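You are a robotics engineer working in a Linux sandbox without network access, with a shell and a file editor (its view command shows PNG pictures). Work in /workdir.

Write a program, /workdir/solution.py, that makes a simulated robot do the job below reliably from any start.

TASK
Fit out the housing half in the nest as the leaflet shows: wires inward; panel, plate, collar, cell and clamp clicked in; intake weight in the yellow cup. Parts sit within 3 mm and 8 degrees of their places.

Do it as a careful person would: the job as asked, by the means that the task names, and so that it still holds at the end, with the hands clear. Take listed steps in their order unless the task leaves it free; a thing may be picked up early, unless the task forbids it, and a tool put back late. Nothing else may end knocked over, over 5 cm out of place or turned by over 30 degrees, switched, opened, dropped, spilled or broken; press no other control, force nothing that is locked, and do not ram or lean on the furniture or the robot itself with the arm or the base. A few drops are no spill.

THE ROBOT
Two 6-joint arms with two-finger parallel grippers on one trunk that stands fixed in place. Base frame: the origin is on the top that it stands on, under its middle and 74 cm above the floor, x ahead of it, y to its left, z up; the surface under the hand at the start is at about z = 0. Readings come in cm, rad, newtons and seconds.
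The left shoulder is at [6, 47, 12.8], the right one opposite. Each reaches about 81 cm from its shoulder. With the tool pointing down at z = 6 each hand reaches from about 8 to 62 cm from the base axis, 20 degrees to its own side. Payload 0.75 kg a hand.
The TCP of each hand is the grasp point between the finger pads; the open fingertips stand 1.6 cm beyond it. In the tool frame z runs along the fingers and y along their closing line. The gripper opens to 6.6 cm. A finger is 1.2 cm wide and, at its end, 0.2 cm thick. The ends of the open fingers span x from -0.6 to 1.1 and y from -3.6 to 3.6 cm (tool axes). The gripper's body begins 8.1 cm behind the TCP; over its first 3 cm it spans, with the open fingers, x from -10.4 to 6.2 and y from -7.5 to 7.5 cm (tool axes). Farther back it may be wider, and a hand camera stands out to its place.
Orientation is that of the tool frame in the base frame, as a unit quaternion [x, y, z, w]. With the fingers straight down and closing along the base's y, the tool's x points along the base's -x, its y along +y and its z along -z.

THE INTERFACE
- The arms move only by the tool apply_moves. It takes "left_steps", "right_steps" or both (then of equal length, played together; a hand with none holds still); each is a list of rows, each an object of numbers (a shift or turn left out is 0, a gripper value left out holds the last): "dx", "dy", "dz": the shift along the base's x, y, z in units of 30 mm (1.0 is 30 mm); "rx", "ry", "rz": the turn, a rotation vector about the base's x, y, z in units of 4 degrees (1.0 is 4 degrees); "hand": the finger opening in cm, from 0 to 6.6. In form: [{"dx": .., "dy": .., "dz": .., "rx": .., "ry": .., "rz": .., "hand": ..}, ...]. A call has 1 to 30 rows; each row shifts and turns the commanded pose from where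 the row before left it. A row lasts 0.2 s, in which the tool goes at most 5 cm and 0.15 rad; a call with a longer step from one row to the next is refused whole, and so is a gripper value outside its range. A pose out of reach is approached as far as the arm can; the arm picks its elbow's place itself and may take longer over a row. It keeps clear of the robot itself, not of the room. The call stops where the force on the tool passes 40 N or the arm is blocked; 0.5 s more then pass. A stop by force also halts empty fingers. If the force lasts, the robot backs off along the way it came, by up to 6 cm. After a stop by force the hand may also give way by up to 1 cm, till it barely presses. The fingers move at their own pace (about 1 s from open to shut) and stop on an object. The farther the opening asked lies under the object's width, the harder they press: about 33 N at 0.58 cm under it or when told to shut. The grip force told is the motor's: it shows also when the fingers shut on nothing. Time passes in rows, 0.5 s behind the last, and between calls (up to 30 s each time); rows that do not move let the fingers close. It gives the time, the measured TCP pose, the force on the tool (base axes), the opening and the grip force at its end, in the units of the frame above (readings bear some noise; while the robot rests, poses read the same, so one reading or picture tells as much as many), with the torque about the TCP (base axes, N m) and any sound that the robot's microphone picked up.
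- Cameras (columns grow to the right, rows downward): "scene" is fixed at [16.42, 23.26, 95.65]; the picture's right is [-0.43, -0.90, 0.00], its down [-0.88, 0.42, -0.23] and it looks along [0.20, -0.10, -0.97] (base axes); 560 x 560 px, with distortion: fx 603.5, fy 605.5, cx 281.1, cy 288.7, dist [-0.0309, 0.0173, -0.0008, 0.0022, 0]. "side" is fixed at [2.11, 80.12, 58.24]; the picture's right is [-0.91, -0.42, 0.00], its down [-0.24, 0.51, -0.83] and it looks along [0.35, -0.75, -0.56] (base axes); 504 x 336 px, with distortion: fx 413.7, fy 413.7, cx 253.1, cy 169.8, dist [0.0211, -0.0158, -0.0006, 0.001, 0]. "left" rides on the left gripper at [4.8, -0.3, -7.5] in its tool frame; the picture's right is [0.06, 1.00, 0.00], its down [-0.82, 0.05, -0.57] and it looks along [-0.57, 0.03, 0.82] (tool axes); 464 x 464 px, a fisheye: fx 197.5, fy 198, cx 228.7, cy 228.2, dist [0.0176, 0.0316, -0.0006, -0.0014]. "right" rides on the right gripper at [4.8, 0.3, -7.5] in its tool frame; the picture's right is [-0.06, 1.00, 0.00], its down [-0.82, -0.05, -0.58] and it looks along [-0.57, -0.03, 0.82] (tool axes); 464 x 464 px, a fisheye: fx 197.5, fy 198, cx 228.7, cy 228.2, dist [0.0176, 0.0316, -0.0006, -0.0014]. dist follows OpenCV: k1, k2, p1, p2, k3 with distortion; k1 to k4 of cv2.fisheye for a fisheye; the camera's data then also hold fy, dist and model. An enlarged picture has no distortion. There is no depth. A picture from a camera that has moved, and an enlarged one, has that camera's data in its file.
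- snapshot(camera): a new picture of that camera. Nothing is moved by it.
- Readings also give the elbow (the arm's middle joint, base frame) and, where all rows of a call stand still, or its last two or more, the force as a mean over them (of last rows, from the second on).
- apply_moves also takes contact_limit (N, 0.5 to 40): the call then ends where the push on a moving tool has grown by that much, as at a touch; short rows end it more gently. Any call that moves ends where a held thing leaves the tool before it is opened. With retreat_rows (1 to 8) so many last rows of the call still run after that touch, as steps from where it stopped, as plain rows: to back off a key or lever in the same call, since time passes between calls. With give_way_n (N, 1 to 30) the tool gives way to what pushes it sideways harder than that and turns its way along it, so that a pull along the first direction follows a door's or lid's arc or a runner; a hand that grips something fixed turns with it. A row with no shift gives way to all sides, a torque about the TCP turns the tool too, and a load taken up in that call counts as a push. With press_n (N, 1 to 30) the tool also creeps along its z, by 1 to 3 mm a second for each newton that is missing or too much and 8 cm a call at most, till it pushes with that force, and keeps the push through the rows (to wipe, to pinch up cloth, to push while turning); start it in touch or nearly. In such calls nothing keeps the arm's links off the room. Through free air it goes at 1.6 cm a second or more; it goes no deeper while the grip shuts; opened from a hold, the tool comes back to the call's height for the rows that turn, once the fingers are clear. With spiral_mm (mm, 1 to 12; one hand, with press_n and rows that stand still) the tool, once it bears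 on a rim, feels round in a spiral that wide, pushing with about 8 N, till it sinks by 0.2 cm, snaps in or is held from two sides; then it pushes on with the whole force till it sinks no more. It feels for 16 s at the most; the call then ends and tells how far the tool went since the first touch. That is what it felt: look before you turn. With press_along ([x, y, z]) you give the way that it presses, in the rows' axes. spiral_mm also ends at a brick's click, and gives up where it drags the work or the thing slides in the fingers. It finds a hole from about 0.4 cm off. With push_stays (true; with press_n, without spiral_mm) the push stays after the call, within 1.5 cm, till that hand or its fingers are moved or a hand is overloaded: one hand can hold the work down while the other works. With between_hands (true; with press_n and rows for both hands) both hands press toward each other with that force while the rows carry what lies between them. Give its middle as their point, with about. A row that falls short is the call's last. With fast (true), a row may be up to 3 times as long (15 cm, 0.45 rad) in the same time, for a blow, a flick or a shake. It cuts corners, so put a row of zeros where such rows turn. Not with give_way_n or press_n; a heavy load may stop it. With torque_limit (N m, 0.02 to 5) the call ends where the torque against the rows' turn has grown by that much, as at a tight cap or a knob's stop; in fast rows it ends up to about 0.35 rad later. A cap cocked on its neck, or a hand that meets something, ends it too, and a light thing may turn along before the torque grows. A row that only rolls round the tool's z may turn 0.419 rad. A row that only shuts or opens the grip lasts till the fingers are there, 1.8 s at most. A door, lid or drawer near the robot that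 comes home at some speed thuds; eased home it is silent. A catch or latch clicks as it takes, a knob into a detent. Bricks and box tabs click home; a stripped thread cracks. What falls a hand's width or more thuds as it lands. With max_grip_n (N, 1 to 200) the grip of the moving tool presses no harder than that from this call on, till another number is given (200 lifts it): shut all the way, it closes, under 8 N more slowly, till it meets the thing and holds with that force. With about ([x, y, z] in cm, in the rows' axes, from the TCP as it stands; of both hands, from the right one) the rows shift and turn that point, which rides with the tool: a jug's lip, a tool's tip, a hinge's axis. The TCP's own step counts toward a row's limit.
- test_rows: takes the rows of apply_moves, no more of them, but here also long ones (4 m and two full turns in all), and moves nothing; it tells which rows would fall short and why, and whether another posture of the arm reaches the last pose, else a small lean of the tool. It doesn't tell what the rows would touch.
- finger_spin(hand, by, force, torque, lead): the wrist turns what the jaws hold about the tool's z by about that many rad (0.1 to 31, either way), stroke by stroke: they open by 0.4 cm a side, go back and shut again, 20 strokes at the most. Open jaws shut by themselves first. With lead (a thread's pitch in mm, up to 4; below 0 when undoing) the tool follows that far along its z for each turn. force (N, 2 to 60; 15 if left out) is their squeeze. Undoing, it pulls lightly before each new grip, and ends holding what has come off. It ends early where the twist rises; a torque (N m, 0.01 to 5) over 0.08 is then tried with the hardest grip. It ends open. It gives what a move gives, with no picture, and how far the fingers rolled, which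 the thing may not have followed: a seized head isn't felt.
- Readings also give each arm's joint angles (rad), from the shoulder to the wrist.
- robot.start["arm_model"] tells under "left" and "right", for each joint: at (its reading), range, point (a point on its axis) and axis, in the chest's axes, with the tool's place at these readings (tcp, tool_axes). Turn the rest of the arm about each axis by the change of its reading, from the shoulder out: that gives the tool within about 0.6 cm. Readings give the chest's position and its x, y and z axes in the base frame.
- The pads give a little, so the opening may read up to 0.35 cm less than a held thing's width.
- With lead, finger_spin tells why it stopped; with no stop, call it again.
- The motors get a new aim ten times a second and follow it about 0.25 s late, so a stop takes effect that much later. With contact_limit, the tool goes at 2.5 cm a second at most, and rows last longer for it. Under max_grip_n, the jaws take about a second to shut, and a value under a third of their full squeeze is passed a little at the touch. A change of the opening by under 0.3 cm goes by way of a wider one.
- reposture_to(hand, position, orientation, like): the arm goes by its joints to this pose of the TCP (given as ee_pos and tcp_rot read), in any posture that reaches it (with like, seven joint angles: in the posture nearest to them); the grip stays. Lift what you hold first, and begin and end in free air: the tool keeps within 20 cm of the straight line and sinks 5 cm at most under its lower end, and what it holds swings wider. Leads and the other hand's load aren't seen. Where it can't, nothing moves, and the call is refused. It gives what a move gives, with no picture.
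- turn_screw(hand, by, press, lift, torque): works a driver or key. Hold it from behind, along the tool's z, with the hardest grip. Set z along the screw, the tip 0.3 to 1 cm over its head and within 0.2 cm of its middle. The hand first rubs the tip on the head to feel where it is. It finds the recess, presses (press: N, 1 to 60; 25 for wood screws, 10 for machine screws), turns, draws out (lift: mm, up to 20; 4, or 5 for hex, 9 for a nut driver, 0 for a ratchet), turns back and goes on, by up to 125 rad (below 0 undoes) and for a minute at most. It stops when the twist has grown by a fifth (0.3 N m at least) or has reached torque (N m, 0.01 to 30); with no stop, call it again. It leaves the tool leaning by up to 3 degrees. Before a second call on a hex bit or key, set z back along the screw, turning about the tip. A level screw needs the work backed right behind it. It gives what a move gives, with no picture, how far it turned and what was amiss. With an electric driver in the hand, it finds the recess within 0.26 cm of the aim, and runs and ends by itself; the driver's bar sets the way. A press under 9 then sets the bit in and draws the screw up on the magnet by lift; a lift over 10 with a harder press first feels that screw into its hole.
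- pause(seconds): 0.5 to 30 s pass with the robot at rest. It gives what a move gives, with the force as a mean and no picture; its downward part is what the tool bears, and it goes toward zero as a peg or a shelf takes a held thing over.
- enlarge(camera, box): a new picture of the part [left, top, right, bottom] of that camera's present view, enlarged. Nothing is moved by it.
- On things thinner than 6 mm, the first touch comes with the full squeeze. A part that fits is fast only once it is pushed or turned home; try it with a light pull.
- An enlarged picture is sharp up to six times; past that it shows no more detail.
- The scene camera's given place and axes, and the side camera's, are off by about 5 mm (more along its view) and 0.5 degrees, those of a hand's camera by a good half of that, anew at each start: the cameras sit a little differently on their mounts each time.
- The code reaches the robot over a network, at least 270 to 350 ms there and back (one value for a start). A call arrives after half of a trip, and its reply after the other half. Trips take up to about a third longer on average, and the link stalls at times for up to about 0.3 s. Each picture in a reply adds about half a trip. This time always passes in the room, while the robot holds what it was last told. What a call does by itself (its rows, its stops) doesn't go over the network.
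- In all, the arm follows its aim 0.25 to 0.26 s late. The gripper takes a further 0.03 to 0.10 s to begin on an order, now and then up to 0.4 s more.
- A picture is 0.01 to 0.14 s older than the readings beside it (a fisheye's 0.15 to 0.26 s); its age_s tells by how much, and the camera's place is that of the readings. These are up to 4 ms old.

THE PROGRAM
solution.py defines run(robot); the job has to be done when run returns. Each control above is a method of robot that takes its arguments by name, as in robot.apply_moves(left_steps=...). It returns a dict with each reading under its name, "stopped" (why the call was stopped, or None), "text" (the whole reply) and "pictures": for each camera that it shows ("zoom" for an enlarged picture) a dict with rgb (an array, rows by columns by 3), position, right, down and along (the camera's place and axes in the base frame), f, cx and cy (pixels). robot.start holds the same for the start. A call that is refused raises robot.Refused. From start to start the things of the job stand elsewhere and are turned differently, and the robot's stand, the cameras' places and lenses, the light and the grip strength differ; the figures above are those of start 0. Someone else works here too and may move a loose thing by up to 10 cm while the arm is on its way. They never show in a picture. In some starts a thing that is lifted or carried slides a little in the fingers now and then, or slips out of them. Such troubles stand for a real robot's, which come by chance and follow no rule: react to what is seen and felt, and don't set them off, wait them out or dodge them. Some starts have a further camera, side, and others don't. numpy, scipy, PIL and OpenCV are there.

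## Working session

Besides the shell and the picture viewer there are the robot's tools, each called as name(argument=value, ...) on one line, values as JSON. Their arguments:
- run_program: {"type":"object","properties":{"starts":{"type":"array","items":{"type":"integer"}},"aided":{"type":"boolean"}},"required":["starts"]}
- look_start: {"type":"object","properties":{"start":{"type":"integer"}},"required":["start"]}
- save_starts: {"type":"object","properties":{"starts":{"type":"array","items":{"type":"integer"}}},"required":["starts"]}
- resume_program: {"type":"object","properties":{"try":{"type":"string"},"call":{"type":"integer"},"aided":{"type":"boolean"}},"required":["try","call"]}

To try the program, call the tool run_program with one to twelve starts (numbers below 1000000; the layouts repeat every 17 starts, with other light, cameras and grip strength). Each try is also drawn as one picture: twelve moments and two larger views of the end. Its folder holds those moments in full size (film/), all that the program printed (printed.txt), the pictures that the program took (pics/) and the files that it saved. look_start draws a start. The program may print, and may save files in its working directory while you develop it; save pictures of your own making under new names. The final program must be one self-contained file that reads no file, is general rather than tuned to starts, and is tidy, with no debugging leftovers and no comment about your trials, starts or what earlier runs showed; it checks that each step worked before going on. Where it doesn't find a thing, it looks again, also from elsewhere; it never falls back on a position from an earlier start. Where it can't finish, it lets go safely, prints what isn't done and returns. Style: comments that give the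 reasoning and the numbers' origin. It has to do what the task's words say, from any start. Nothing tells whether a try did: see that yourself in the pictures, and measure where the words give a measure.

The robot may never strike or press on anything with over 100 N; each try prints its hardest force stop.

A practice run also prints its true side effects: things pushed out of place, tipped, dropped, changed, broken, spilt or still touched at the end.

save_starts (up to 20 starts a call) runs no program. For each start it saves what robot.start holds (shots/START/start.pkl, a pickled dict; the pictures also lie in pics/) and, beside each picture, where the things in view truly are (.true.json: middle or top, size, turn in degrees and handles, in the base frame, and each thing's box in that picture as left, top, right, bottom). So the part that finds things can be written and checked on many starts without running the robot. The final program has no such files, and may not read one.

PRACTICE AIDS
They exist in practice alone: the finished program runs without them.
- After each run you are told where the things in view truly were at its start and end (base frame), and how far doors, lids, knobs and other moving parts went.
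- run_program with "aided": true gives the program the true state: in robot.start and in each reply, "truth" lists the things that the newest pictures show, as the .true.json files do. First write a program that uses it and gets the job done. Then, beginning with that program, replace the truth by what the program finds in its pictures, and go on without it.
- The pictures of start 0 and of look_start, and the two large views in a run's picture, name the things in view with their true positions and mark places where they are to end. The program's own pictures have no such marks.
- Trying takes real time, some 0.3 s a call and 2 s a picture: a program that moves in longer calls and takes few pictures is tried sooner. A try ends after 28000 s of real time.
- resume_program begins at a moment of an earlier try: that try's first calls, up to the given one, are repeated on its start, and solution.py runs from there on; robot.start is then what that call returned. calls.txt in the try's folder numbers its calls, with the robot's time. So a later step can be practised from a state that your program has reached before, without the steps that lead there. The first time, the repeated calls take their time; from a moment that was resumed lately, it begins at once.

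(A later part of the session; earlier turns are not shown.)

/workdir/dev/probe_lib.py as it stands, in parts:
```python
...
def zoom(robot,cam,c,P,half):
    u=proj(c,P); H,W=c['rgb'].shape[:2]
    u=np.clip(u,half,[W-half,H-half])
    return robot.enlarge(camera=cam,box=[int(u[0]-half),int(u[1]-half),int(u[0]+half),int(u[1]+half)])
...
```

View /workdir/tmp/m.png

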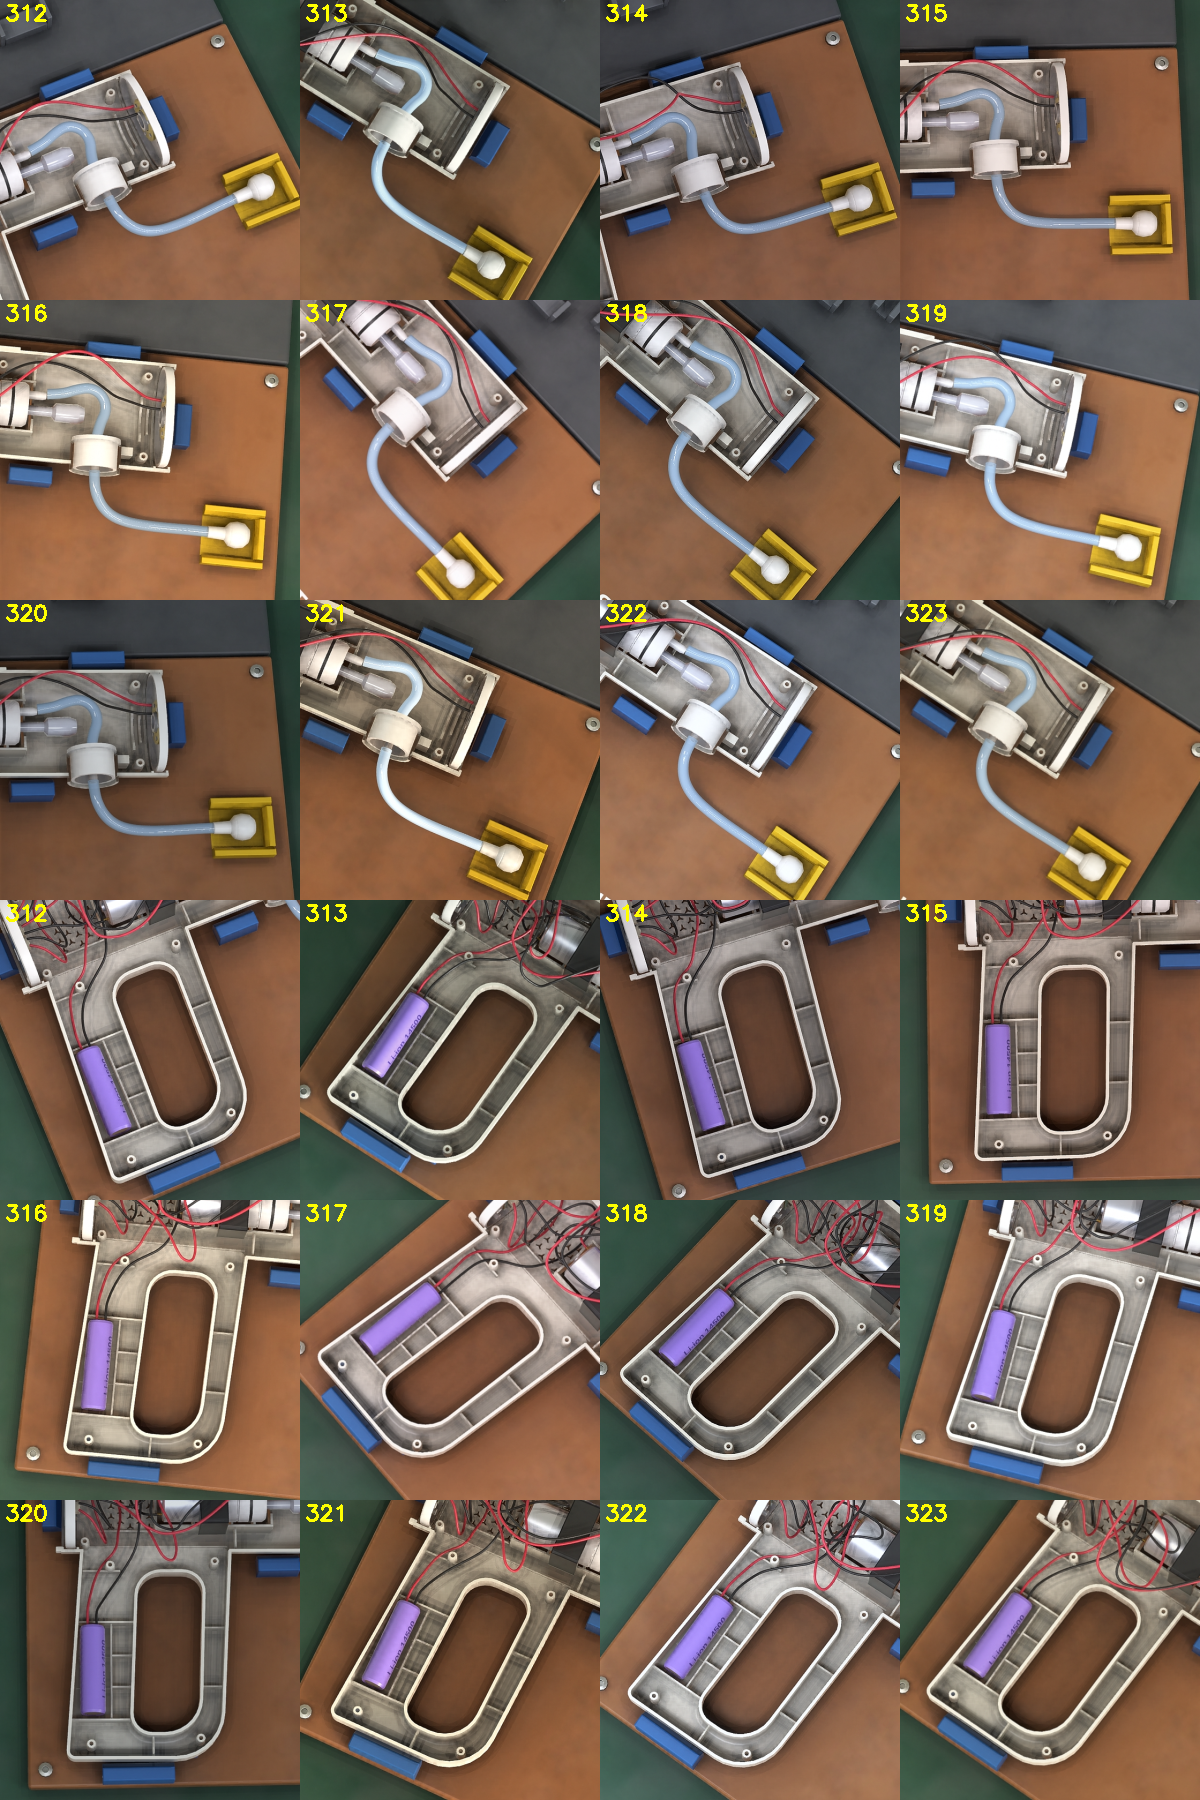

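View /workdir/runs/069_start320/film.png

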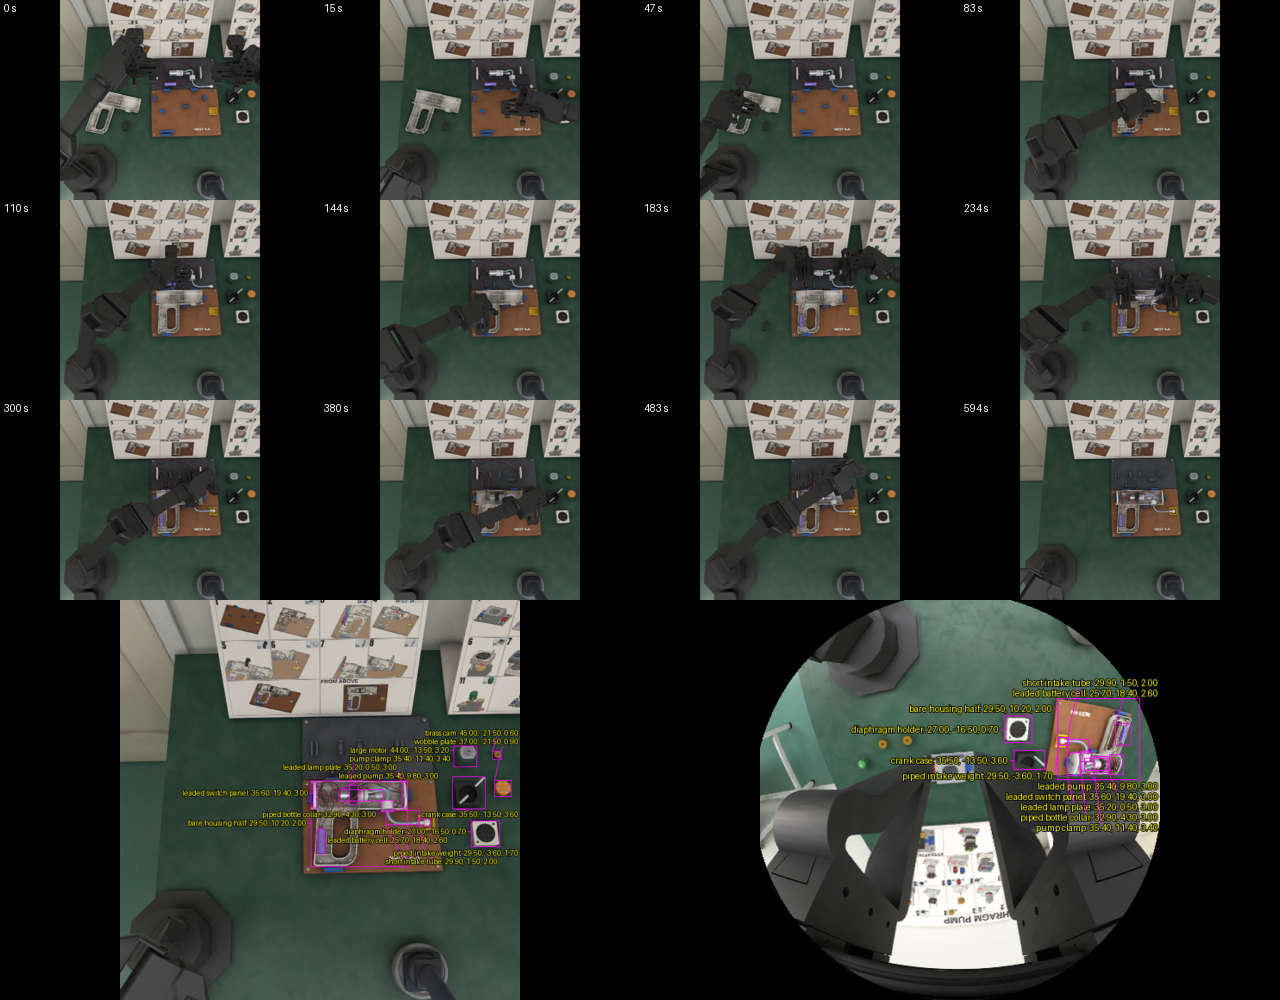

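run_program(starts=[324,325,326,327,328,329,330,331,332,333,334,335])

```text
start 324: the program ran to its end; ended at 615 s after 232 calls; force stops 0; side effects: none; picture: runs/070_start324/film.png
truly, at the start (base frame, cm): bare housing half middle [28.1, 35.5, 0.8], turned -84.0 degrees; leaded pump middle [46.7, 9.7, 3.0], turned -90.0 degrees; piped intake weight middle [40.7, -3.6, 1.7], turned 90.0 degrees; leaded switch panel middle [46.7, 19.4, 3.0], turned -90.0 degrees; leaded lamp plate middle [46.7, 0.5, 3.0], turned -90.0 degrees; leaded battery cell middle [41.7, 13.8, 2.5], turned -180.0 degrees; piped bottle collar middle [44.3, 4.2, 3.0], turned -90.0 degrees; pump clamp middle [26.8, 30.6, 1.3], turned -67.0 degrees; crank case middle [35.5, -13.5, 3.6], turned -90.0 degrees; short intake tube middle [41.2, 1.4, 2.0]; large motor middle [44.0, -13.5, 3.2], turned -90.0 degrees; diaphragm holder middle [27.0, -16.5, 0.7], turned -90.0 degrees; short feed tube middle [46.9, 5.0, 3.3]; wobble plate middle [37.0, -21.5, 0.9], turned -90.0 degrees; brass cam middle [45.0, -21.5, 0.6], turned -90.0 degrees; black cell wire middle [43.6, 11.7, 1.7]
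truly, at the end (base frame, cm): bare housing half middle [29.5, 10.1, 2.0], turned -91.0 degrees; leaded pump middle [35.4, 9.8, 3.0], turned -91.0 degrees; piped intake weight middle [29.5, -3.5, 1.7], turned 91.0 degrees; leaded switch panel middle [35.6, 19.4, 3.0], turned -90.0 degrees; leaded lamp plate middle [35.4, 0.5, 3.0], turned -90.0 degrees; leaded battery cell middle [25.6, 18.4, 2.6], turned -90.0 degrees; piped bottle collar middle [33.0, 4.3, 3.0], turned -90.0 degrees; pump clamp middle [35.5, 11.4, 3.4], turned -91.0 degrees; diaphragm holder middle [27.0, -16.5, 0.7], turned -90.0 degrees; wobble plate middle [37.0, -21.5, 0.9], turned -90.0 degrees; crank case middle [35.5, -13.5, 3.6], turned -90.0 degrees; valve plate middle [44.5, -43.5, 0.6], turned -90.0 degrees; brass cam middle [45.0, -21.5, 0.6], turned -90.0 degrees; large motor middle [44.0, -13.5, 3.2], turned -90.0 degrees; pump head middle [44.5, -52.5, 1.2], turned -90.0 degrees
Done.

start 325: the program ran to its end; ended at 685 s after 258 calls; force stops 0; side effects: none; picture: runs/070_start325/film.png
truly, at the start (base frame, cm): bare housing half middle [40.2, 36.0, 0.8], turned -92.0 degrees; leaded pump middle [46.7, 9.7, 3.0], turned -90.0 degrees; piped intake weight middle [40.7, -3.6, 1.7], turned 90.0 degrees; leaded switch panel middle [46.7, 19.4, 3.0], turned -90.0 degrees; leaded lamp plate middle [46.7, 0.5, 3.0], turned -90.0 degrees; leaded battery cell middle [41.7, 13.8, 2.5], turned -180.0 degrees; piped bottle collar middle [44.3, 4.2, 3.0], turned -90.0 degrees; pump clamp middle [25.4, 33.0, 1.3], turned -85.0 degrees; crank case middle [35.5, -13.5, 3.6], turned -90.0 degrees; diaphragm holder middle [27.0, -16.5, 0.7], turned -90.0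 degrees; short intake tube middle [41.2, 1.4, 2.0]; large motor middle [44.0, -13.5, 3.2], turned -90.0 degrees; black motor wire middle [48.7, 16.5, 2.2]; red motor wire middle [49.8, 16.6, 2.0]; wobble plate middle [37.0, -21.5, 0.9], turned -90.0 degrees; sprayer leaflet middle [64.8, 19.8, 13.3], turned -91.0 degrees
truly, at the end (base frame, cm): bare housing half middle [29.5, 10.1, 2.0], turned -91.0 degrees; leaded pump middle [35.5, 9.7, 3.0], turned -91.0 degrees; piped intake weight middle [29.4, -3.6, 1.7], turned 90.0 degrees; leaded switch panel middle [35.6, 19.4, 3.0], turned -90.0 degrees; leaded lamp plate middle [35.4, 0.5, 3.0], turned -91.0 degrees; leaded battery cell middle [25.7, 18.3, 2.6], turned -90.0 degrees; piped bottle collar middle [33.0, 4.2, 3.0], turned -90.0 degrees; pump clamp middle [35.5, 11.3, 3.4], turned -91.0 degrees; diaphragm holder middle [27.0, -16.5, 0.7], turned -90.0 degrees; wobble plate middle [37.0, -21.5, 0.9], turned -90.0 degrees; crank case middle [35.5, -13.5, 3.6], turned -90.0 degrees; brass cam middle [45.0, -21.5, 0.6], turned -90.0 degrees; large motor middle [44.0, -13.5, 3.2], turned -90.0 degrees; short intake tube middle [30.0, 1.5, 2.0]
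seat_clamp: the clamp is not where it should be
Done.

start 326: the program ran to its end; ended at 822 s after 310 calls; force stops 0; side effects: none; picture: runs/070_start326/film.png
truly, at the start (base frame, cm): bare housing half middle [35.5, 35.7, 0.8], turned -95.0 degrees; leaded pump middle [46.7, 9.7, 3.0], turned -90.0 degrees; piped intake weight middle [40.7, -3.6, 1.7], turned 90.0 degrees; leaded switch panel middle [46.7, 19.4, 3.0], turned -90.0 degrees; leaded lamp plate middle [46.7, 0.5, 3.0], turned -90.0 degrees; leaded battery cell middle [41.7, 13.8, 2.5], turned -180.0 degrees; piped bottle collar middle [44.3, 4.2, 3.0], turned -90.0 degrees; pump clamp middle [14.9, 25.1, 1.3], turned -107.0 degrees; crank case middle [35.5, -13.5, 3.6], turned -90.0 degrees; diaphragm holder middle [27.0, -16.5, 0.7], turned -90.0 degrees; short intake tube middle [41.2, 1.4, 2.0]; black motor wire middle [48.7, 16.5, 2.2]; large motor middle [44.0, -13.5, 3.2], turned -90.0 degrees; red cell wire middle [43.4, 12.2, 1.7]; red motor wire middle [49.8, 16.6, 2.0]; black cell wire middle [43.6, 11.7, 1.7]
truly, at the end (base frame, cm): bare housing half middle [29.4, 10.0, 2.0], turned -90.0 degrees; leaded pump middle [35.4, 9.7, 3.0], turned -90.0 degrees; piped intake weight middle [29.5, -3.8, 1.7], turned 91.0 degrees; leaded switch panel middle [35.4, 19.3, 3.0], turned -90.0 degrees; leaded lamp plate middle [35.3, 0.4, 3.0], turned -90.0 degrees; leaded battery cell middle [25.5, 18.2, 2.5], turned -90.0 degrees; piped bottle collar middle [32.9, 4.2, 3.0], turned -88.0 degrees; pump clamp middle [35.4, 11.2, 3.4], turned -90.0 degrees; diaphragm holder middle [27.0, -16.5, 0.7], turned -90.0 degrees; wobble plate middle [37.0, -21.5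, 0.9], turned -90.0 degrees; crank case middle [35.5, -13.5, 3.6], turned -90.0 degrees; brass cam middle [45.0, -21.5, 0.6], turned -90.0 degrees; large motor middle [44.0, -13.5, 3.2], turned -90.0 degrees; valve plate middle [44.5, -43.5, 0.6], turned -90.0 degrees; short intake tube middle [30.0, 1.3, 2.0]
seat_clamp: the clamp is not where it should be
Done.

start 327: the program ran to its end; ended at 700 s after 264 calls; force stops 0; side effects: none; picture: runs/070_start327/film.png
truly, at the start (base frame, cm): bare housing half middle [28.2, 35.2, 0.8], turned -101.0 degrees; leaded pump middle [46.7, 9.7, 3.0], turned -90.0 degrees; piped intake weight middle [40.7, -3.6, 1.7], turned 90.0 degrees; leaded switch panel middle [46.7, 19.4, 3.0], turned -90.0 degrees; leaded lamp plate middle [46.7, 0.5, 3.0], turned -90.0 degrees; leaded battery cell middle [41.7, 13.8, 2.5], turned -180.0 degrees; piped bottle collar middle [44.3, 4.2, 3.0], turned -90.0 degrees; pump clamp middle [13.1, 17.2, 1.3], turned -115.0 degrees; crank case middle [35.5, -13.5, 3.6], turned -90.0 degrees; large motor middle [44.0, -13.5, 3.2], turned -90.0 degrees; short intake tube middle [41.2, 1.4, 2.0]; diaphragm holder middle [27.0, -16.5, 0.7], turned -90.0 degrees; wobble plate middle [37.0, -21.5, 0.9], turned -90.0 degrees; short feed tube middle [46.9, 5.0, 3.3]; brass cam middle [45.0, -21.5, 0.6], turned -90.0 degrees; black motor wire middle [48.7, 16.5, 2.2]
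truly, at the end (base frame, cm): bare housing half middle [29.5, 9.9, 2.0], turned -90.0 degrees; leaded pump middle [35.4, 9.7, 3.0], turned -90.0 degrees; piped intake weight middle [29.6, -3.8, 1.7], turned 91.0 degrees; leaded switch panel middle [35.4, 19.3, 3.0], turned -89.0 degrees; leaded lamp plate middle [35.4, 0.4, 3.0], turned -90.0 degrees; leaded battery cell middle [25.5, 18.2, 2.6], turned -90.0 degrees; piped bottle collar middle [33.0, 4.1, 3.0], turned -89.0 degrees; pump clamp middle [35.4, 11.2, 3.4], turned -90.0 degrees; diaphragm holder middle [27.0, -16.5, 0.7], turned -90.0 degrees; wobble plate middle [37.0, -21.5, 0.9], turned -90.0 degrees; crank case middle [35.5, -13.5, 3.6], turned -90.0 degrees; brass cam middle [45.0, -21.5, 0.6], turned -90.0 degrees; valve plate middle [44.5, -43.5, 0.6], turned -90.0 degrees; large motor middle [44.0, -13.5, 3.2], turned -90.0 degrees; pump head middle [44.5, -52.5, 1.2], turned -90.0 degrees; short intake tube middle [30.0, 1.3, 2.0]
Done.

start 328: the program ran to its end; ended at 676 s after 245 calls; force stops 0; side effects: none; picture: runs/070_start328/film.png
truly, at the start (base frame, cm): bare housing half middle [29.1, 35.5, 0.8], turned -101.0 degrees; leaded pump middle [46.7, 9.7, 3.0], turned -90.0 degrees; piped intake weight middle [40.7, -3.6, 1.7], turned 90.0 degrees; leaded switch panel middle [46.7, 19.4, 3.0], turned -90.0 degrees; leaded lamp plate middle [46.7, 0.5, 3.0], turned -90.0 degrees; leaded battery cell middle [41.7, 13.8, 2.5], turned -180.0 degrees; piped bottle collar middle [44.3, 4.2, 3.0], turned -90.0 degrees; pump clamp middle [15.7, 26.9, 1.3], turned -66.0 degrees; short intake tube middle [41.2, 1.4, 2.0]; crank case middle [35.5, -13.5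, 3.6], turned -90.0 degrees; large motor middle [44.0, -13.5, 3.2], turned -90.0 degrees; short feed tube middle [46.9, 5.0, 3.3]; diaphragm holder middle [27.0, -16.5, 0.7], turned -90.0 degrees; wobble plate middle [37.0, -21.5, 0.9], turned -90.0 degrees; black cell wire middle [43.6, 11.7, 1.7]; red cell wire middle [43.4, 12.2, 1.7]
truly, at the end (base frame, cm): bare housing half middle [29.6, 10.1, 2.0], turned -90.0 degrees; leaded pump middle [35.6, 9.8, 3.0], turned -90.0 degrees; piped intake weight middle [29.6, -3.6, 1.7], turned 90.0 degrees; leaded switch panel middle [35.6, 19.4, 3.0], turned -90.0 degrees; leaded lamp plate middle [35.5, 0.5, 3.0], turned -90.0 degrees; leaded battery cell middle [25.7, 18.3, 2.6], turned -90.0 degrees; piped bottle collar middle [33.1, 4.3, 3.0], turned -89.0 degrees; pump clamp middle [35.6, 11.4, 3.4], turned -91.0 degrees; diaphragm holder middle [27.0, -16.5, 0.7], turned -90.0 degrees; wobble plate middle [37.0, -21.5, 0.9], turned -90.0 degrees; crank case middle [35.5, -13.5, 3.6], turned -90.0 degrees; brass cam middle [45.0, -21.5, 0.6], turned -90.0 degrees; valve plate middle [44.5, -43.5, 0.6], turned -90.0 degrees; large motor middle [44.0, -13.5, 3.2], turned -90.0 degrees; short intake tube middle [30.1, 1.5, 2.0]
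Done.

start 329: the program ran to its end; ended at 657 s after 264 calls; force stops 0; side effects: none; picture: runs/070_start329/film.png
truly, at the start (base frame, cm): bare housing half middle [27.6, 32.0, 0.8], turned -61.0 degrees; leaded pump middle [46.7, 9.7, 3.0], turned -90.0 degrees; piped intake weight middle [40.7, -3.6, 1.7], turned 90.0 degrees; leaded switch panel middle [46.7, 19.4, 3.0], turned -90.0 degrees; leaded lamp plate middle [46.7, 0.5, 3.0], turned -90.0 degrees; leaded battery cell middle [41.7, 13.8, 2.5], turned -180.0 degrees; piped bottle collar middle [44.3, 4.2, 3.0], turned -90.0 degrees; pump clamp middle [18.9, 26.5, 1.3], turned -123.0 degrees; short intake tube middle [41.2, 1.4, 2.0]; crank case middle [35.5, -13.5, 3.6], turned -90.0 degrees; diaphragm holder middle [27.0, -16.5, 0.7], turned -90.0 degrees; red cell wire middle [43.4, 12.2, 1.7]; black motor wire middle [48.7, 16.5, 2.2]; large motor middle [44.0, -13.5, 3.2], turned -90.0 degrees; black cell wire middle [43.6, 11.7, 1.7]; short feed tube middle [46.9, 5.0, 3.3]
truly, at the end (base frame, cm): bare housing half middle [29.5, 9.9, 2.0], turned -90.0 degrees; leaded pump middle [35.5, 9.6, 3.0], turned -90.0 degrees; piped intake weight middle [29.6, -3.8, 1.7], turned 91.0 degrees; leaded switch panel middle [35.4, 19.3, 3.0], turned -89.0 degrees; leaded lamp plate middle [35.5, 0.4, 3.0], turned -89.0 degrees; leaded battery cell middle [25.6, 18.1, 2.6], turned -90.0 degrees; piped bottle collar middle [33.1, 4.1, 3.0], turned -89.0 degrees; pump clamp middle [35.5, 11.2, 3.4], turned -90.0 degrees; diaphragm holder middle [27.0, -16.5, 0.7], turned -90.0 degrees; wobble plate middle [37.0, -21.5, 0.9], turned -90.0 degrees; crank case middle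 [35.5, -13.5, 3.6], turned -90.0 degrees; brass cam middle [45.0, -21.5, 0.6], turned -90.0 degrees; large motor middle [44.0, -13.5, 3.2], turned -90.0 degrees; short intake tube middle [30.1, 1.3, 2.1]
seat_clamp: the clamp is not where it should be
Done.

start 330: the program ran to its end; ended at 733 s after 267 calls; force stops 0; side effects: none; picture: runs/070_start330/film.png
truly, at the start (base frame, cm): bare housing half middle [37.7, 34.9, 0.8], turned -79.0 degrees; leaded pump middle [46.7, 9.7, 3.0], turned -90.0 degrees; piped intake weight middle [40.7, -3.6, 1.7], turned 90.0 degrees; leaded switch panel middle [46.7, 19.4, 3.0], turned -90.0 degrees; leaded lamp plate middle [46.7, 0.5, 3.0], turned -90.0 degrees; leaded battery cell middle [41.7, 13.8, 2.5], turned -180.0 degrees; piped bottle collar middle [44.3, 4.2, 3.0], turned -90.0 degrees; pump clamp middle [19.3, 31.3, 1.3], turned -118.0 degrees; crank case middle [35.5, -13.5, 3.6], turned -90.0 degrees; diaphragm holder middle [27.0, -16.5, 0.7], turned -90.0 degrees; short intake tube middle [41.2, 1.4, 2.0]; large motor middle [44.0, -13.5, 3.2], turned -90.0 degrees; wobble plate middle [37.0, -21.5, 0.9], turned -90.0 degrees; short feed tube middle [46.9, 5.0, 3.3]; red cell wire middle [43.4, 12.2, 1.7]; black cell wire middle [43.6, 11.7, 1.7]
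truly, at the end (base frame, cm): bare housing half middle [29.4, 10.1, 2.0], turned -90.0 degrees; leaded pump middle [35.4, 9.8, 3.0], turned -90.0 degrees; piped intake weight middle [29.5, -3.6, 1.7], turned 92.0 degrees; leaded switch panel middle [35.4, 19.4, 3.0], turned -89.0 degrees; leaded lamp plate middle [35.4, 0.5, 3.0], turned -90.0 degrees; leaded battery cell middle [25.5, 18.3, 2.6], turned -91.0 degrees; piped bottle collar middle [33.0, 4.3, 3.0], turned -90.0 degrees; pump clamp middle [35.4, 11.4, 3.4], turned -90.0 degrees; diaphragm holder middle [27.0, -16.5, 0.7], turned -90.0 degrees; wobble plate middle [37.0, -21.5, 0.9], turned -90.0 degrees; crank case middle [35.5, -13.5, 3.6], turned -90.0 degrees; brass cam middle [45.0, -21.5, 0.6], turned -90.0 degrees; large motor middle [44.0, -13.5, 3.2], turned -90.0 degrees; short intake tube middle [29.9, 1.5, 2.0]
Done.

start 331: the program ran to its end; ended at 1075 s after 405 calls; force stops 0; side effects: none; picture: runs/070_start331/film.png
truly, at the start (base frame, cm): bare housing half middle [32.3, 34.7, 0.8], turned -85.0 degrees; leaded pump middle [46.7, 9.7, 3.0], turned -90.0 degrees; piped intake weight middle [40.7, -3.6, 1.7], turned 90.0 degrees; leaded switch panel middle [46.7, 19.4, 3.0], turned -90.0 degrees; leaded lamp plate middle [46.7, 0.5, 3.0], turned -90.0 degrees; leaded battery cell middle [41.7, 13.8, 2.5], turned -180.0 degrees; piped bottle collar middle [44.3, 4.2, 3.0], turned -90.0 degrees; pump clamp middle [13.1, 20.0, 1.3], turned -76.0 degrees; crank case middle [35.5, -13.5, 3.6], turned -90.0 degrees; short intake tube middle [41.2, 1.4, 2.0]; large motor middle [44.0, -13.5, 3.2], turned -90.0 degrees; diaphragm holder middle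 [27.0, -16.5, 0.7], turned -90.0 degrees; short feed tube middle [46.9, 5.0, 3.3]; wobble plate middle [37.0, -21.5, 0.9], turned -90.0 degrees; red cell wire middle [43.4, 12.2, 1.7]; black motor wire middle [48.7, 16.5, 2.2]
truly, at the end (base frame, cm): bare housing half middle [29.5, 10.1, 2.0], turned -90.0 degrees; leaded pump middle [35.5, 9.9, 3.0], turned -90.0 degrees; piped intake weight middle [29.6, -3.7, 1.7], turned 91.0 degrees; leaded switch panel middle [35.5, 19.4, 3.0], turned -89.0 degrees; leaded lamp plate middle [35.4, 0.5, 3.0], turned -89.0 degrees; leaded battery cell middle [25.6, 18.3, 2.6], turned -90.0 degrees; piped bottle collar middle [33.0, 4.3, 3.0], turned -88.0 degrees; pump clamp middle [35.5, 11.4, 3.4], turned -90.0 degrees; diaphragm holder middle [27.0, -16.5, 0.7], turned -90.0 degrees; wobble plate middle [37.0, -21.5, 0.9], turned -90.0 degrees; crank case middle [35.5, -13.5, 3.6], turned -90.0 degrees; brass cam middle [45.0, -21.5, 0.6], turned -90.0 degrees; valve plate middle [44.5, -43.5, 0.6], turned -90.0 degrees; large motor middle [44.0, -13.5, 3.2], turned -90.0 degrees; short intake tube middle [30.1, 1.4, 2.0]
seat_cell: stopped in row 8 (left hand): the held thing left the tool; the commanded pose is now the measured one
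Not done: wires

start 332: the program ran to its end; ended at 608 s after 228 calls; force stops 0; side effects: none; picture: runs/070_start332/film.png
truly, at the start (base frame, cm): bare housing half middle [37.7, 33.3, 0.8], turned -93.0 degrees; leaded pump middle [46.7, 9.7, 3.0], turned -90.0 degrees; piped intake weight middle [40.7, -3.6, 1.7], turned 90.0 degrees; leaded switch panel middle [46.7, 19.4, 3.0], turned -90.0 degrees; leaded lamp plate middle [46.7, 0.5, 3.0], turned -90.0 degrees; leaded battery cell middle [41.7, 13.8, 2.5], turned -180.0 degrees; piped bottle collar middle [44.3, 4.2, 3.0], turned -90.0 degrees; pump clamp middle [14.8, 17.6, 1.3], turned -59.0 degrees; crank case middle [35.5, -13.5, 3.6], turned -90.0 degrees; large motor middle [44.0, -13.5, 3.2], turned -90.0 degrees; diaphragm holder middle [27.0, -16.5, 0.7], turned -90.0 degrees; wobble plate middle [37.0, -21.5, 0.9], turned -90.0 degrees; short intake tube middle [41.2, 1.4, 2.0]; brass cam middle [45.0, -21.5, 0.6], turned -90.0 degrees; short feed tube middle [46.9, 5.0, 3.3]; red cell wire middle [43.4, 12.2, 1.7]
truly, at the end (base frame, cm): bare housing half middle [29.6, 10.1, 2.0], turned -90.0 degrees; leaded pump middle [35.6, 9.8, 3.0], turned -90.0 degrees; piped intake weight middle [29.6, -3.6, 1.7], turned 90.0 degrees; leaded switch panel middle [35.6, 19.4, 3.0], turned -90.0 degrees; leaded lamp plate middle [35.6, 0.6, 3.0], turned -89.0 degrees; leaded battery cell middle [25.7, 18.3, 2.5], turned -90.0 degrees; piped bottle collar middle [33.1, 4.3, 3.0], turned -89.0 degrees; pump clamp middle [35.6, 11.4, 3.4], turned -90.0 degrees; diaphragm holder middle [27.0, -16.5, 0.7], turned -90.0 degrees; wobble plate middle [37.0, -21.5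, 0.9], turned -90.0 degrees; crank case middle [35.5, -13.5, 3.6], turned -90.0 degrees; brass cam middle [45.0, -21.5, 0.6], turned -90.0 degrees; large motor middle [44.0, -13.5, 3.2], turned -90.0 degrees; valve plate middle [44.5, -43.5, 0.6], turned -90.0 degrees; short intake tube middle [30.2, 1.5, 2.0]
Done.

start 333: the program ran to its end; ended at 687 s after 243 calls; force stops 0; side effects: none; picture: runs/070_start333/film.png
truly, at the start (base frame, cm): bare housing half middle [33.0, 37.4, 0.8], turned -97.0 degrees; leaded pump middle [46.7, 9.7, 3.0], turned -90.0 degrees; piped intake weight middle [40.7, -3.6, 1.7], turned 90.0 degrees; leaded switch panel middle [46.7, 19.4, 3.0], turned -90.0 degrees; leaded lamp plate middle [46.7, 0.5, 3.0], turned -90.0 degrees; leaded battery cell middle [41.7, 13.8, 2.5], turned -180.0 degrees; piped bottle collar middle [44.3, 4.2, 3.0], turned -90.0 degrees; pump clamp middle [26.7, 31.9, 1.3], turned -99.0 degrees; short intake tube middle [41.2, 1.4, 2.0]; crank case middle [35.5, -13.5, 3.6], turned -90.0 degrees; short feed tube middle [46.9, 5.0, 3.3]; large motor middle [44.0, -13.5, 3.2], turned -90.0 degrees; black cell wire middle [43.6, 11.7, 1.7]; diaphragm holder middle [27.0, -16.5, 0.7], turned -90.0 degrees; red cell wire middle [43.4, 12.2, 1.7]; wobble plate middle [37.0, -21.5, 0.9], turned -90.0 degrees
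truly, at the end (base frame, cm): bare housing half middle [29.6, 10.0, 2.0], turned -90.0 degrees; leaded pump middle [35.5, 9.8, 3.0], turned -90.0 degrees; piped intake weight middle [29.5, -3.7, 1.7], turned 90.0 degrees; leaded switch panel middle [35.5, 19.4, 3.0], turned -89.0 degrees; leaded lamp plate middle [35.5, 0.5, 3.0], turned -90.0 degrees; leaded battery cell middle [25.6, 18.2, 2.5], turned -90.0 degrees; piped bottle collar middle [33.1, 4.2, 3.0], turned -88.0 degrees; pump clamp middle [35.5, 11.3, 3.4], turned -89.0 degrees; diaphragm holder middle [27.0, -16.5, 0.7], turned -90.0 degrees; wobble plate middle [37.0, -21.5, 0.9], turned -90.0 degrees; crank case middle [35.5, -13.5, 3.6], turned -90.0 degrees; brass cam middle [45.0, -21.5, 0.6], turned -90.0 degrees; large motor middle [44.0, -13.5, 3.2], turned -90.0 degrees
Done.

start 334: the program ran to its end; ended at 643 s after 255 calls; force stops 0; side effects: none; picture: runs/070_start334/film.png
truly, at the start (base frame, cm): bare housing half middle [26.6, 36.6, 0.8], turned -98.0 degrees; leaded pump middle [46.7, 9.7, 3.0], turned -90.0 degrees; piped intake weight middle [40.7, -3.6, 1.7], turned 90.0 degrees; leaded switch panel middle [46.7, 19.4, 3.0], turned -90.0 degrees; leaded lamp plate middle [46.7, 0.5, 3.0], turned -90.0 degrees; leaded battery cell middle [41.7, 13.8, 2.5], turned -180.0 degrees; piped bottle collar middle [44.3, 4.2, 3.0], turned -90.0 degrees; pump clamp middle [20.4, 32.5, 1.3], turned -112.0 degrees; crank case middle [35.5, -13.5, 3.6], turned -90.0 degrees; large motor middle [44.0, -13.5, 3.2], turned -90.0 degrees; short intake tube middle [41.2, 1.4, 2.0]; diaphragm holder middle [27.0, -16.5, 0.7], turned -90.0 degrees; wobble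 plate middle [37.0, -21.5, 0.9], turned -90.0 degrees; short feed tube middle [46.9, 5.0, 3.3]; brass cam middle [45.0, -21.5, 0.6], turned -90.0 degrees; black cell wire middle [43.6, 11.7, 1.7]
truly, at the end (base frame, cm): bare housing half middle [29.5, 10.0, 2.0], turned -90.0 degrees; leaded pump middle [35.5, 9.9, 3.0], turned -90.0 degrees; piped intake weight middle [29.6, -3.7, 1.7], turned 90.0 degrees; leaded switch panel middle [35.2, 17.1, 2.7], turned 99.0 degrees; leaded lamp plate middle [46.8, 0.5, 3.0], turned -87.0 degrees; leaded battery cell middle [25.5, 18.2, 2.5], turned -90.0 degrees; piped bottle collar middle [33.1, 4.3, 3.0], turned -88.0 degrees; pump clamp middle [35.5, 11.4, 3.4], turned -89.0 degrees; diaphragm holder middle [27.0, -16.5, 0.7], turned -90.0 degrees; wobble plate middle [37.0, -21.5, 0.9], turned -90.0 degrees; crank case middle [35.5, -13.5, 3.6], turned -90.0 degrees; brass cam middle [45.0, -21.5, 0.6], turned -90.0 degrees; valve plate middle [44.5, -43.5, 0.6], turned -90.0 degrees; large motor middle [44.0, -13.5, 3.2], turned -90.0 degrees; pump head middle [44.5, -52.5, 1.2], turned -90.0 degrees; short intake tube middle [30.1, 1.4, 2.0]
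seat_clamp: the clamp is not where it should be
seat_panel: stopped in row 12 (left hand): the held thing left the tool; the commanded pose is now the measured one
seat_panel: a pose is out of reach
seat_panel: a pose is out of reach
seat_panel: a pose is out of reach
seat_panel: a pose is out of reach
seat_panel: a pose is out of reach
seat_panel: a pose is out of reach
seat_panel: a pose is out of reach
seat_panel: a pose is out of reach
finish: a pose is out of reach
Not done: panel, plate, wires

start 335: the program ran to its end; ended at 769 s after 287 calls; force stops 0; side effects: none; picture: runs/070_start335/film.png
truly, at the start (base frame, cm): bare housing half middle [40.9, 35.4, 0.8], turned -66.0 degrees; leaded pump middle [46.7, 9.7, 3.0], turned -90.0 degrees; piped intake weight middle [40.7, -3.6, 1.7], turned 90.0 degrees; leaded switch panel middle [46.7, 19.4, 3.0], turned -90.0 degrees; leaded lamp plate middle [46.7, 0.5, 3.0], turned -90.0 degrees; leaded battery cell middle [41.7, 13.8, 2.5], turned -180.0 degrees; piped bottle collar middle [44.3, 4.2, 3.0], turned -90.0 degrees; pump clamp middle [14.6, 17.2, 1.3], turned -116.0 degrees; short intake tube middle [41.2, 1.4, 2.0]; crank case middle [35.5, -13.5, 3.6], turned -90.0 degrees; large motor middle [44.0, -13.5, 3.2], turned -90.0 degrees; short feed tube middle [46.9, 5.0, 3.3]; diaphragm holder middle [27.0, -16.5, 0.7], turned -90.0 degrees; black cell wire middle [43.6, 11.7, 1.7]; red cell wire middle [43.4, 12.2, 1.7]; wobble plate middle [37.0, -21.5, 0.9], turned -90.0 degrees
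truly, at the end (base frame, cm): bare housing half middle [29.4, 10.1, 2.0], turned -91.0 degrees; leaded pump middle [35.4, 9.8, 3.0], turned -91.0 degrees; piped intake weight middle [29.5, -3.6, 1.7], turned 91.0 degrees; leaded switch panel middle [35.5, 19.4, 3.0], turned -91.0 degrees; leaded lamp plate middle [35.3, 0.5, 3.0], turned -91.0 degrees; leaded battery cell middle [25.6, 18.4, 2.5], turned -90.0 degrees; piped bottle collar middle [32.9, 4.3, 3.0], turned -89.0 degrees; pump clamp middle [35.4, 11.3, 3.4], turned -90.0 degrees; diaphragm holder middle [27.0, -16.5, 0.7], turned -90.0 degrees; wobble plate middle [37.0, -21.5, 0.9], turned -90.0 degrees; crank case middle [35.5, -13.5, 3.6], turned -90.0 degrees; brass cam middle [45.0, -21.5, 0.6], turned -90.0 degrees; valve plate middle [44.5, -43.5, 0.6], turned -90.0 degrees; large motor middle [44.0, -13.5, 3.2], turned -90.0 degrees
Done.
```

```bash
cd /workdir; tail -42 runs/070_start334/calls.txt | tr '\n' ';'; ls runs/070_start334/pics | grep png | tail -14 | tr '\n' ' '; python3 - <<'E'
import cv2,glob,numpy as np
ims=[]
fs=sorted(glob.glob('/workdir/runs/070_start334/pics/*.png'))[-7:]+sorted(glob.glob('/workdir/runs/070_start334/film/*.png'))[-1:]
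z=sorted(glob.glob('/workdir/runs/070_start331/pics/*zoom.png'))
fs+=[z[-22],z[-21],z[-19],z[-1]]
for f in fs:
    im=cv2.imread(f); im=(255*(im/255.)**.65).astype(np.uint8)
    im=cv2.resize(im,(440,440),interpolation=cv2.INTER_AREA); cv2.putText(im,f.split('/')[-1],(4,22),0,.7,(0,255,255),2); ims.append(im)
cv2.imwrite('/workdir/tmp/m.png',np.vstack([np.hstack(ims[i:i+4]) for i in (0,4,8)]))
E
```

```text
214 543.8 s enlarge;215 544.4 s test_rows;216 548.3 s apply_moves;217 548.6 s snapshot;218 549.4 s enlarge;219 565.7 s apply_moves;220 572.5 s apply_moves;221 574.0 s apply_moves;222 574.3 s snapshot;223 575.1 s enlarge;224 580.7 s apply_moves;225 581.1 s snapshot;226 581.9 s enlarge;227 587.5 s apply_moves;228 589.1 s apply_moves;229 591.0 s apply_moves;230 593.7 s apply_moves;231 594.9 s apply_moves;232 596.2 s apply_moves;233 597.2 s apply_moves;234 598.5 s apply_moves;235 599.5 s apply_moves;236 600.7 s apply_moves;237 602.0 s apply_moves;238 603.0 s apply_moves;239 604.3 s apply_moves;240 605.4 s apply_moves;241 606.6 s apply_moves;242 607.7 s apply_moves;243 608.9 s apply_moves;244 610.0 s apply_moves;245 611.3 s apply_moves;246 612.5 s apply_moves;247 614.6 s apply_moves;248 616.0 s apply_moves;249 617.9 s apply_moves;250 619.4 s apply_moves;251 620.5 s apply_moves;252 627.6 s apply_moves;253 634.5 s apply_moves;254 636.9 s apply_moves;255 642.9 s apply_moves;233_zoom.png 240_left.png 241_zoom.png 247_scene.png 248_zoom.png 249_zoom.png 252_left.png 253_zoom.png 256_left.png 257_zoom.png 262_left.png 263_zoom.png 265_left.png 266_zoom.png 
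```

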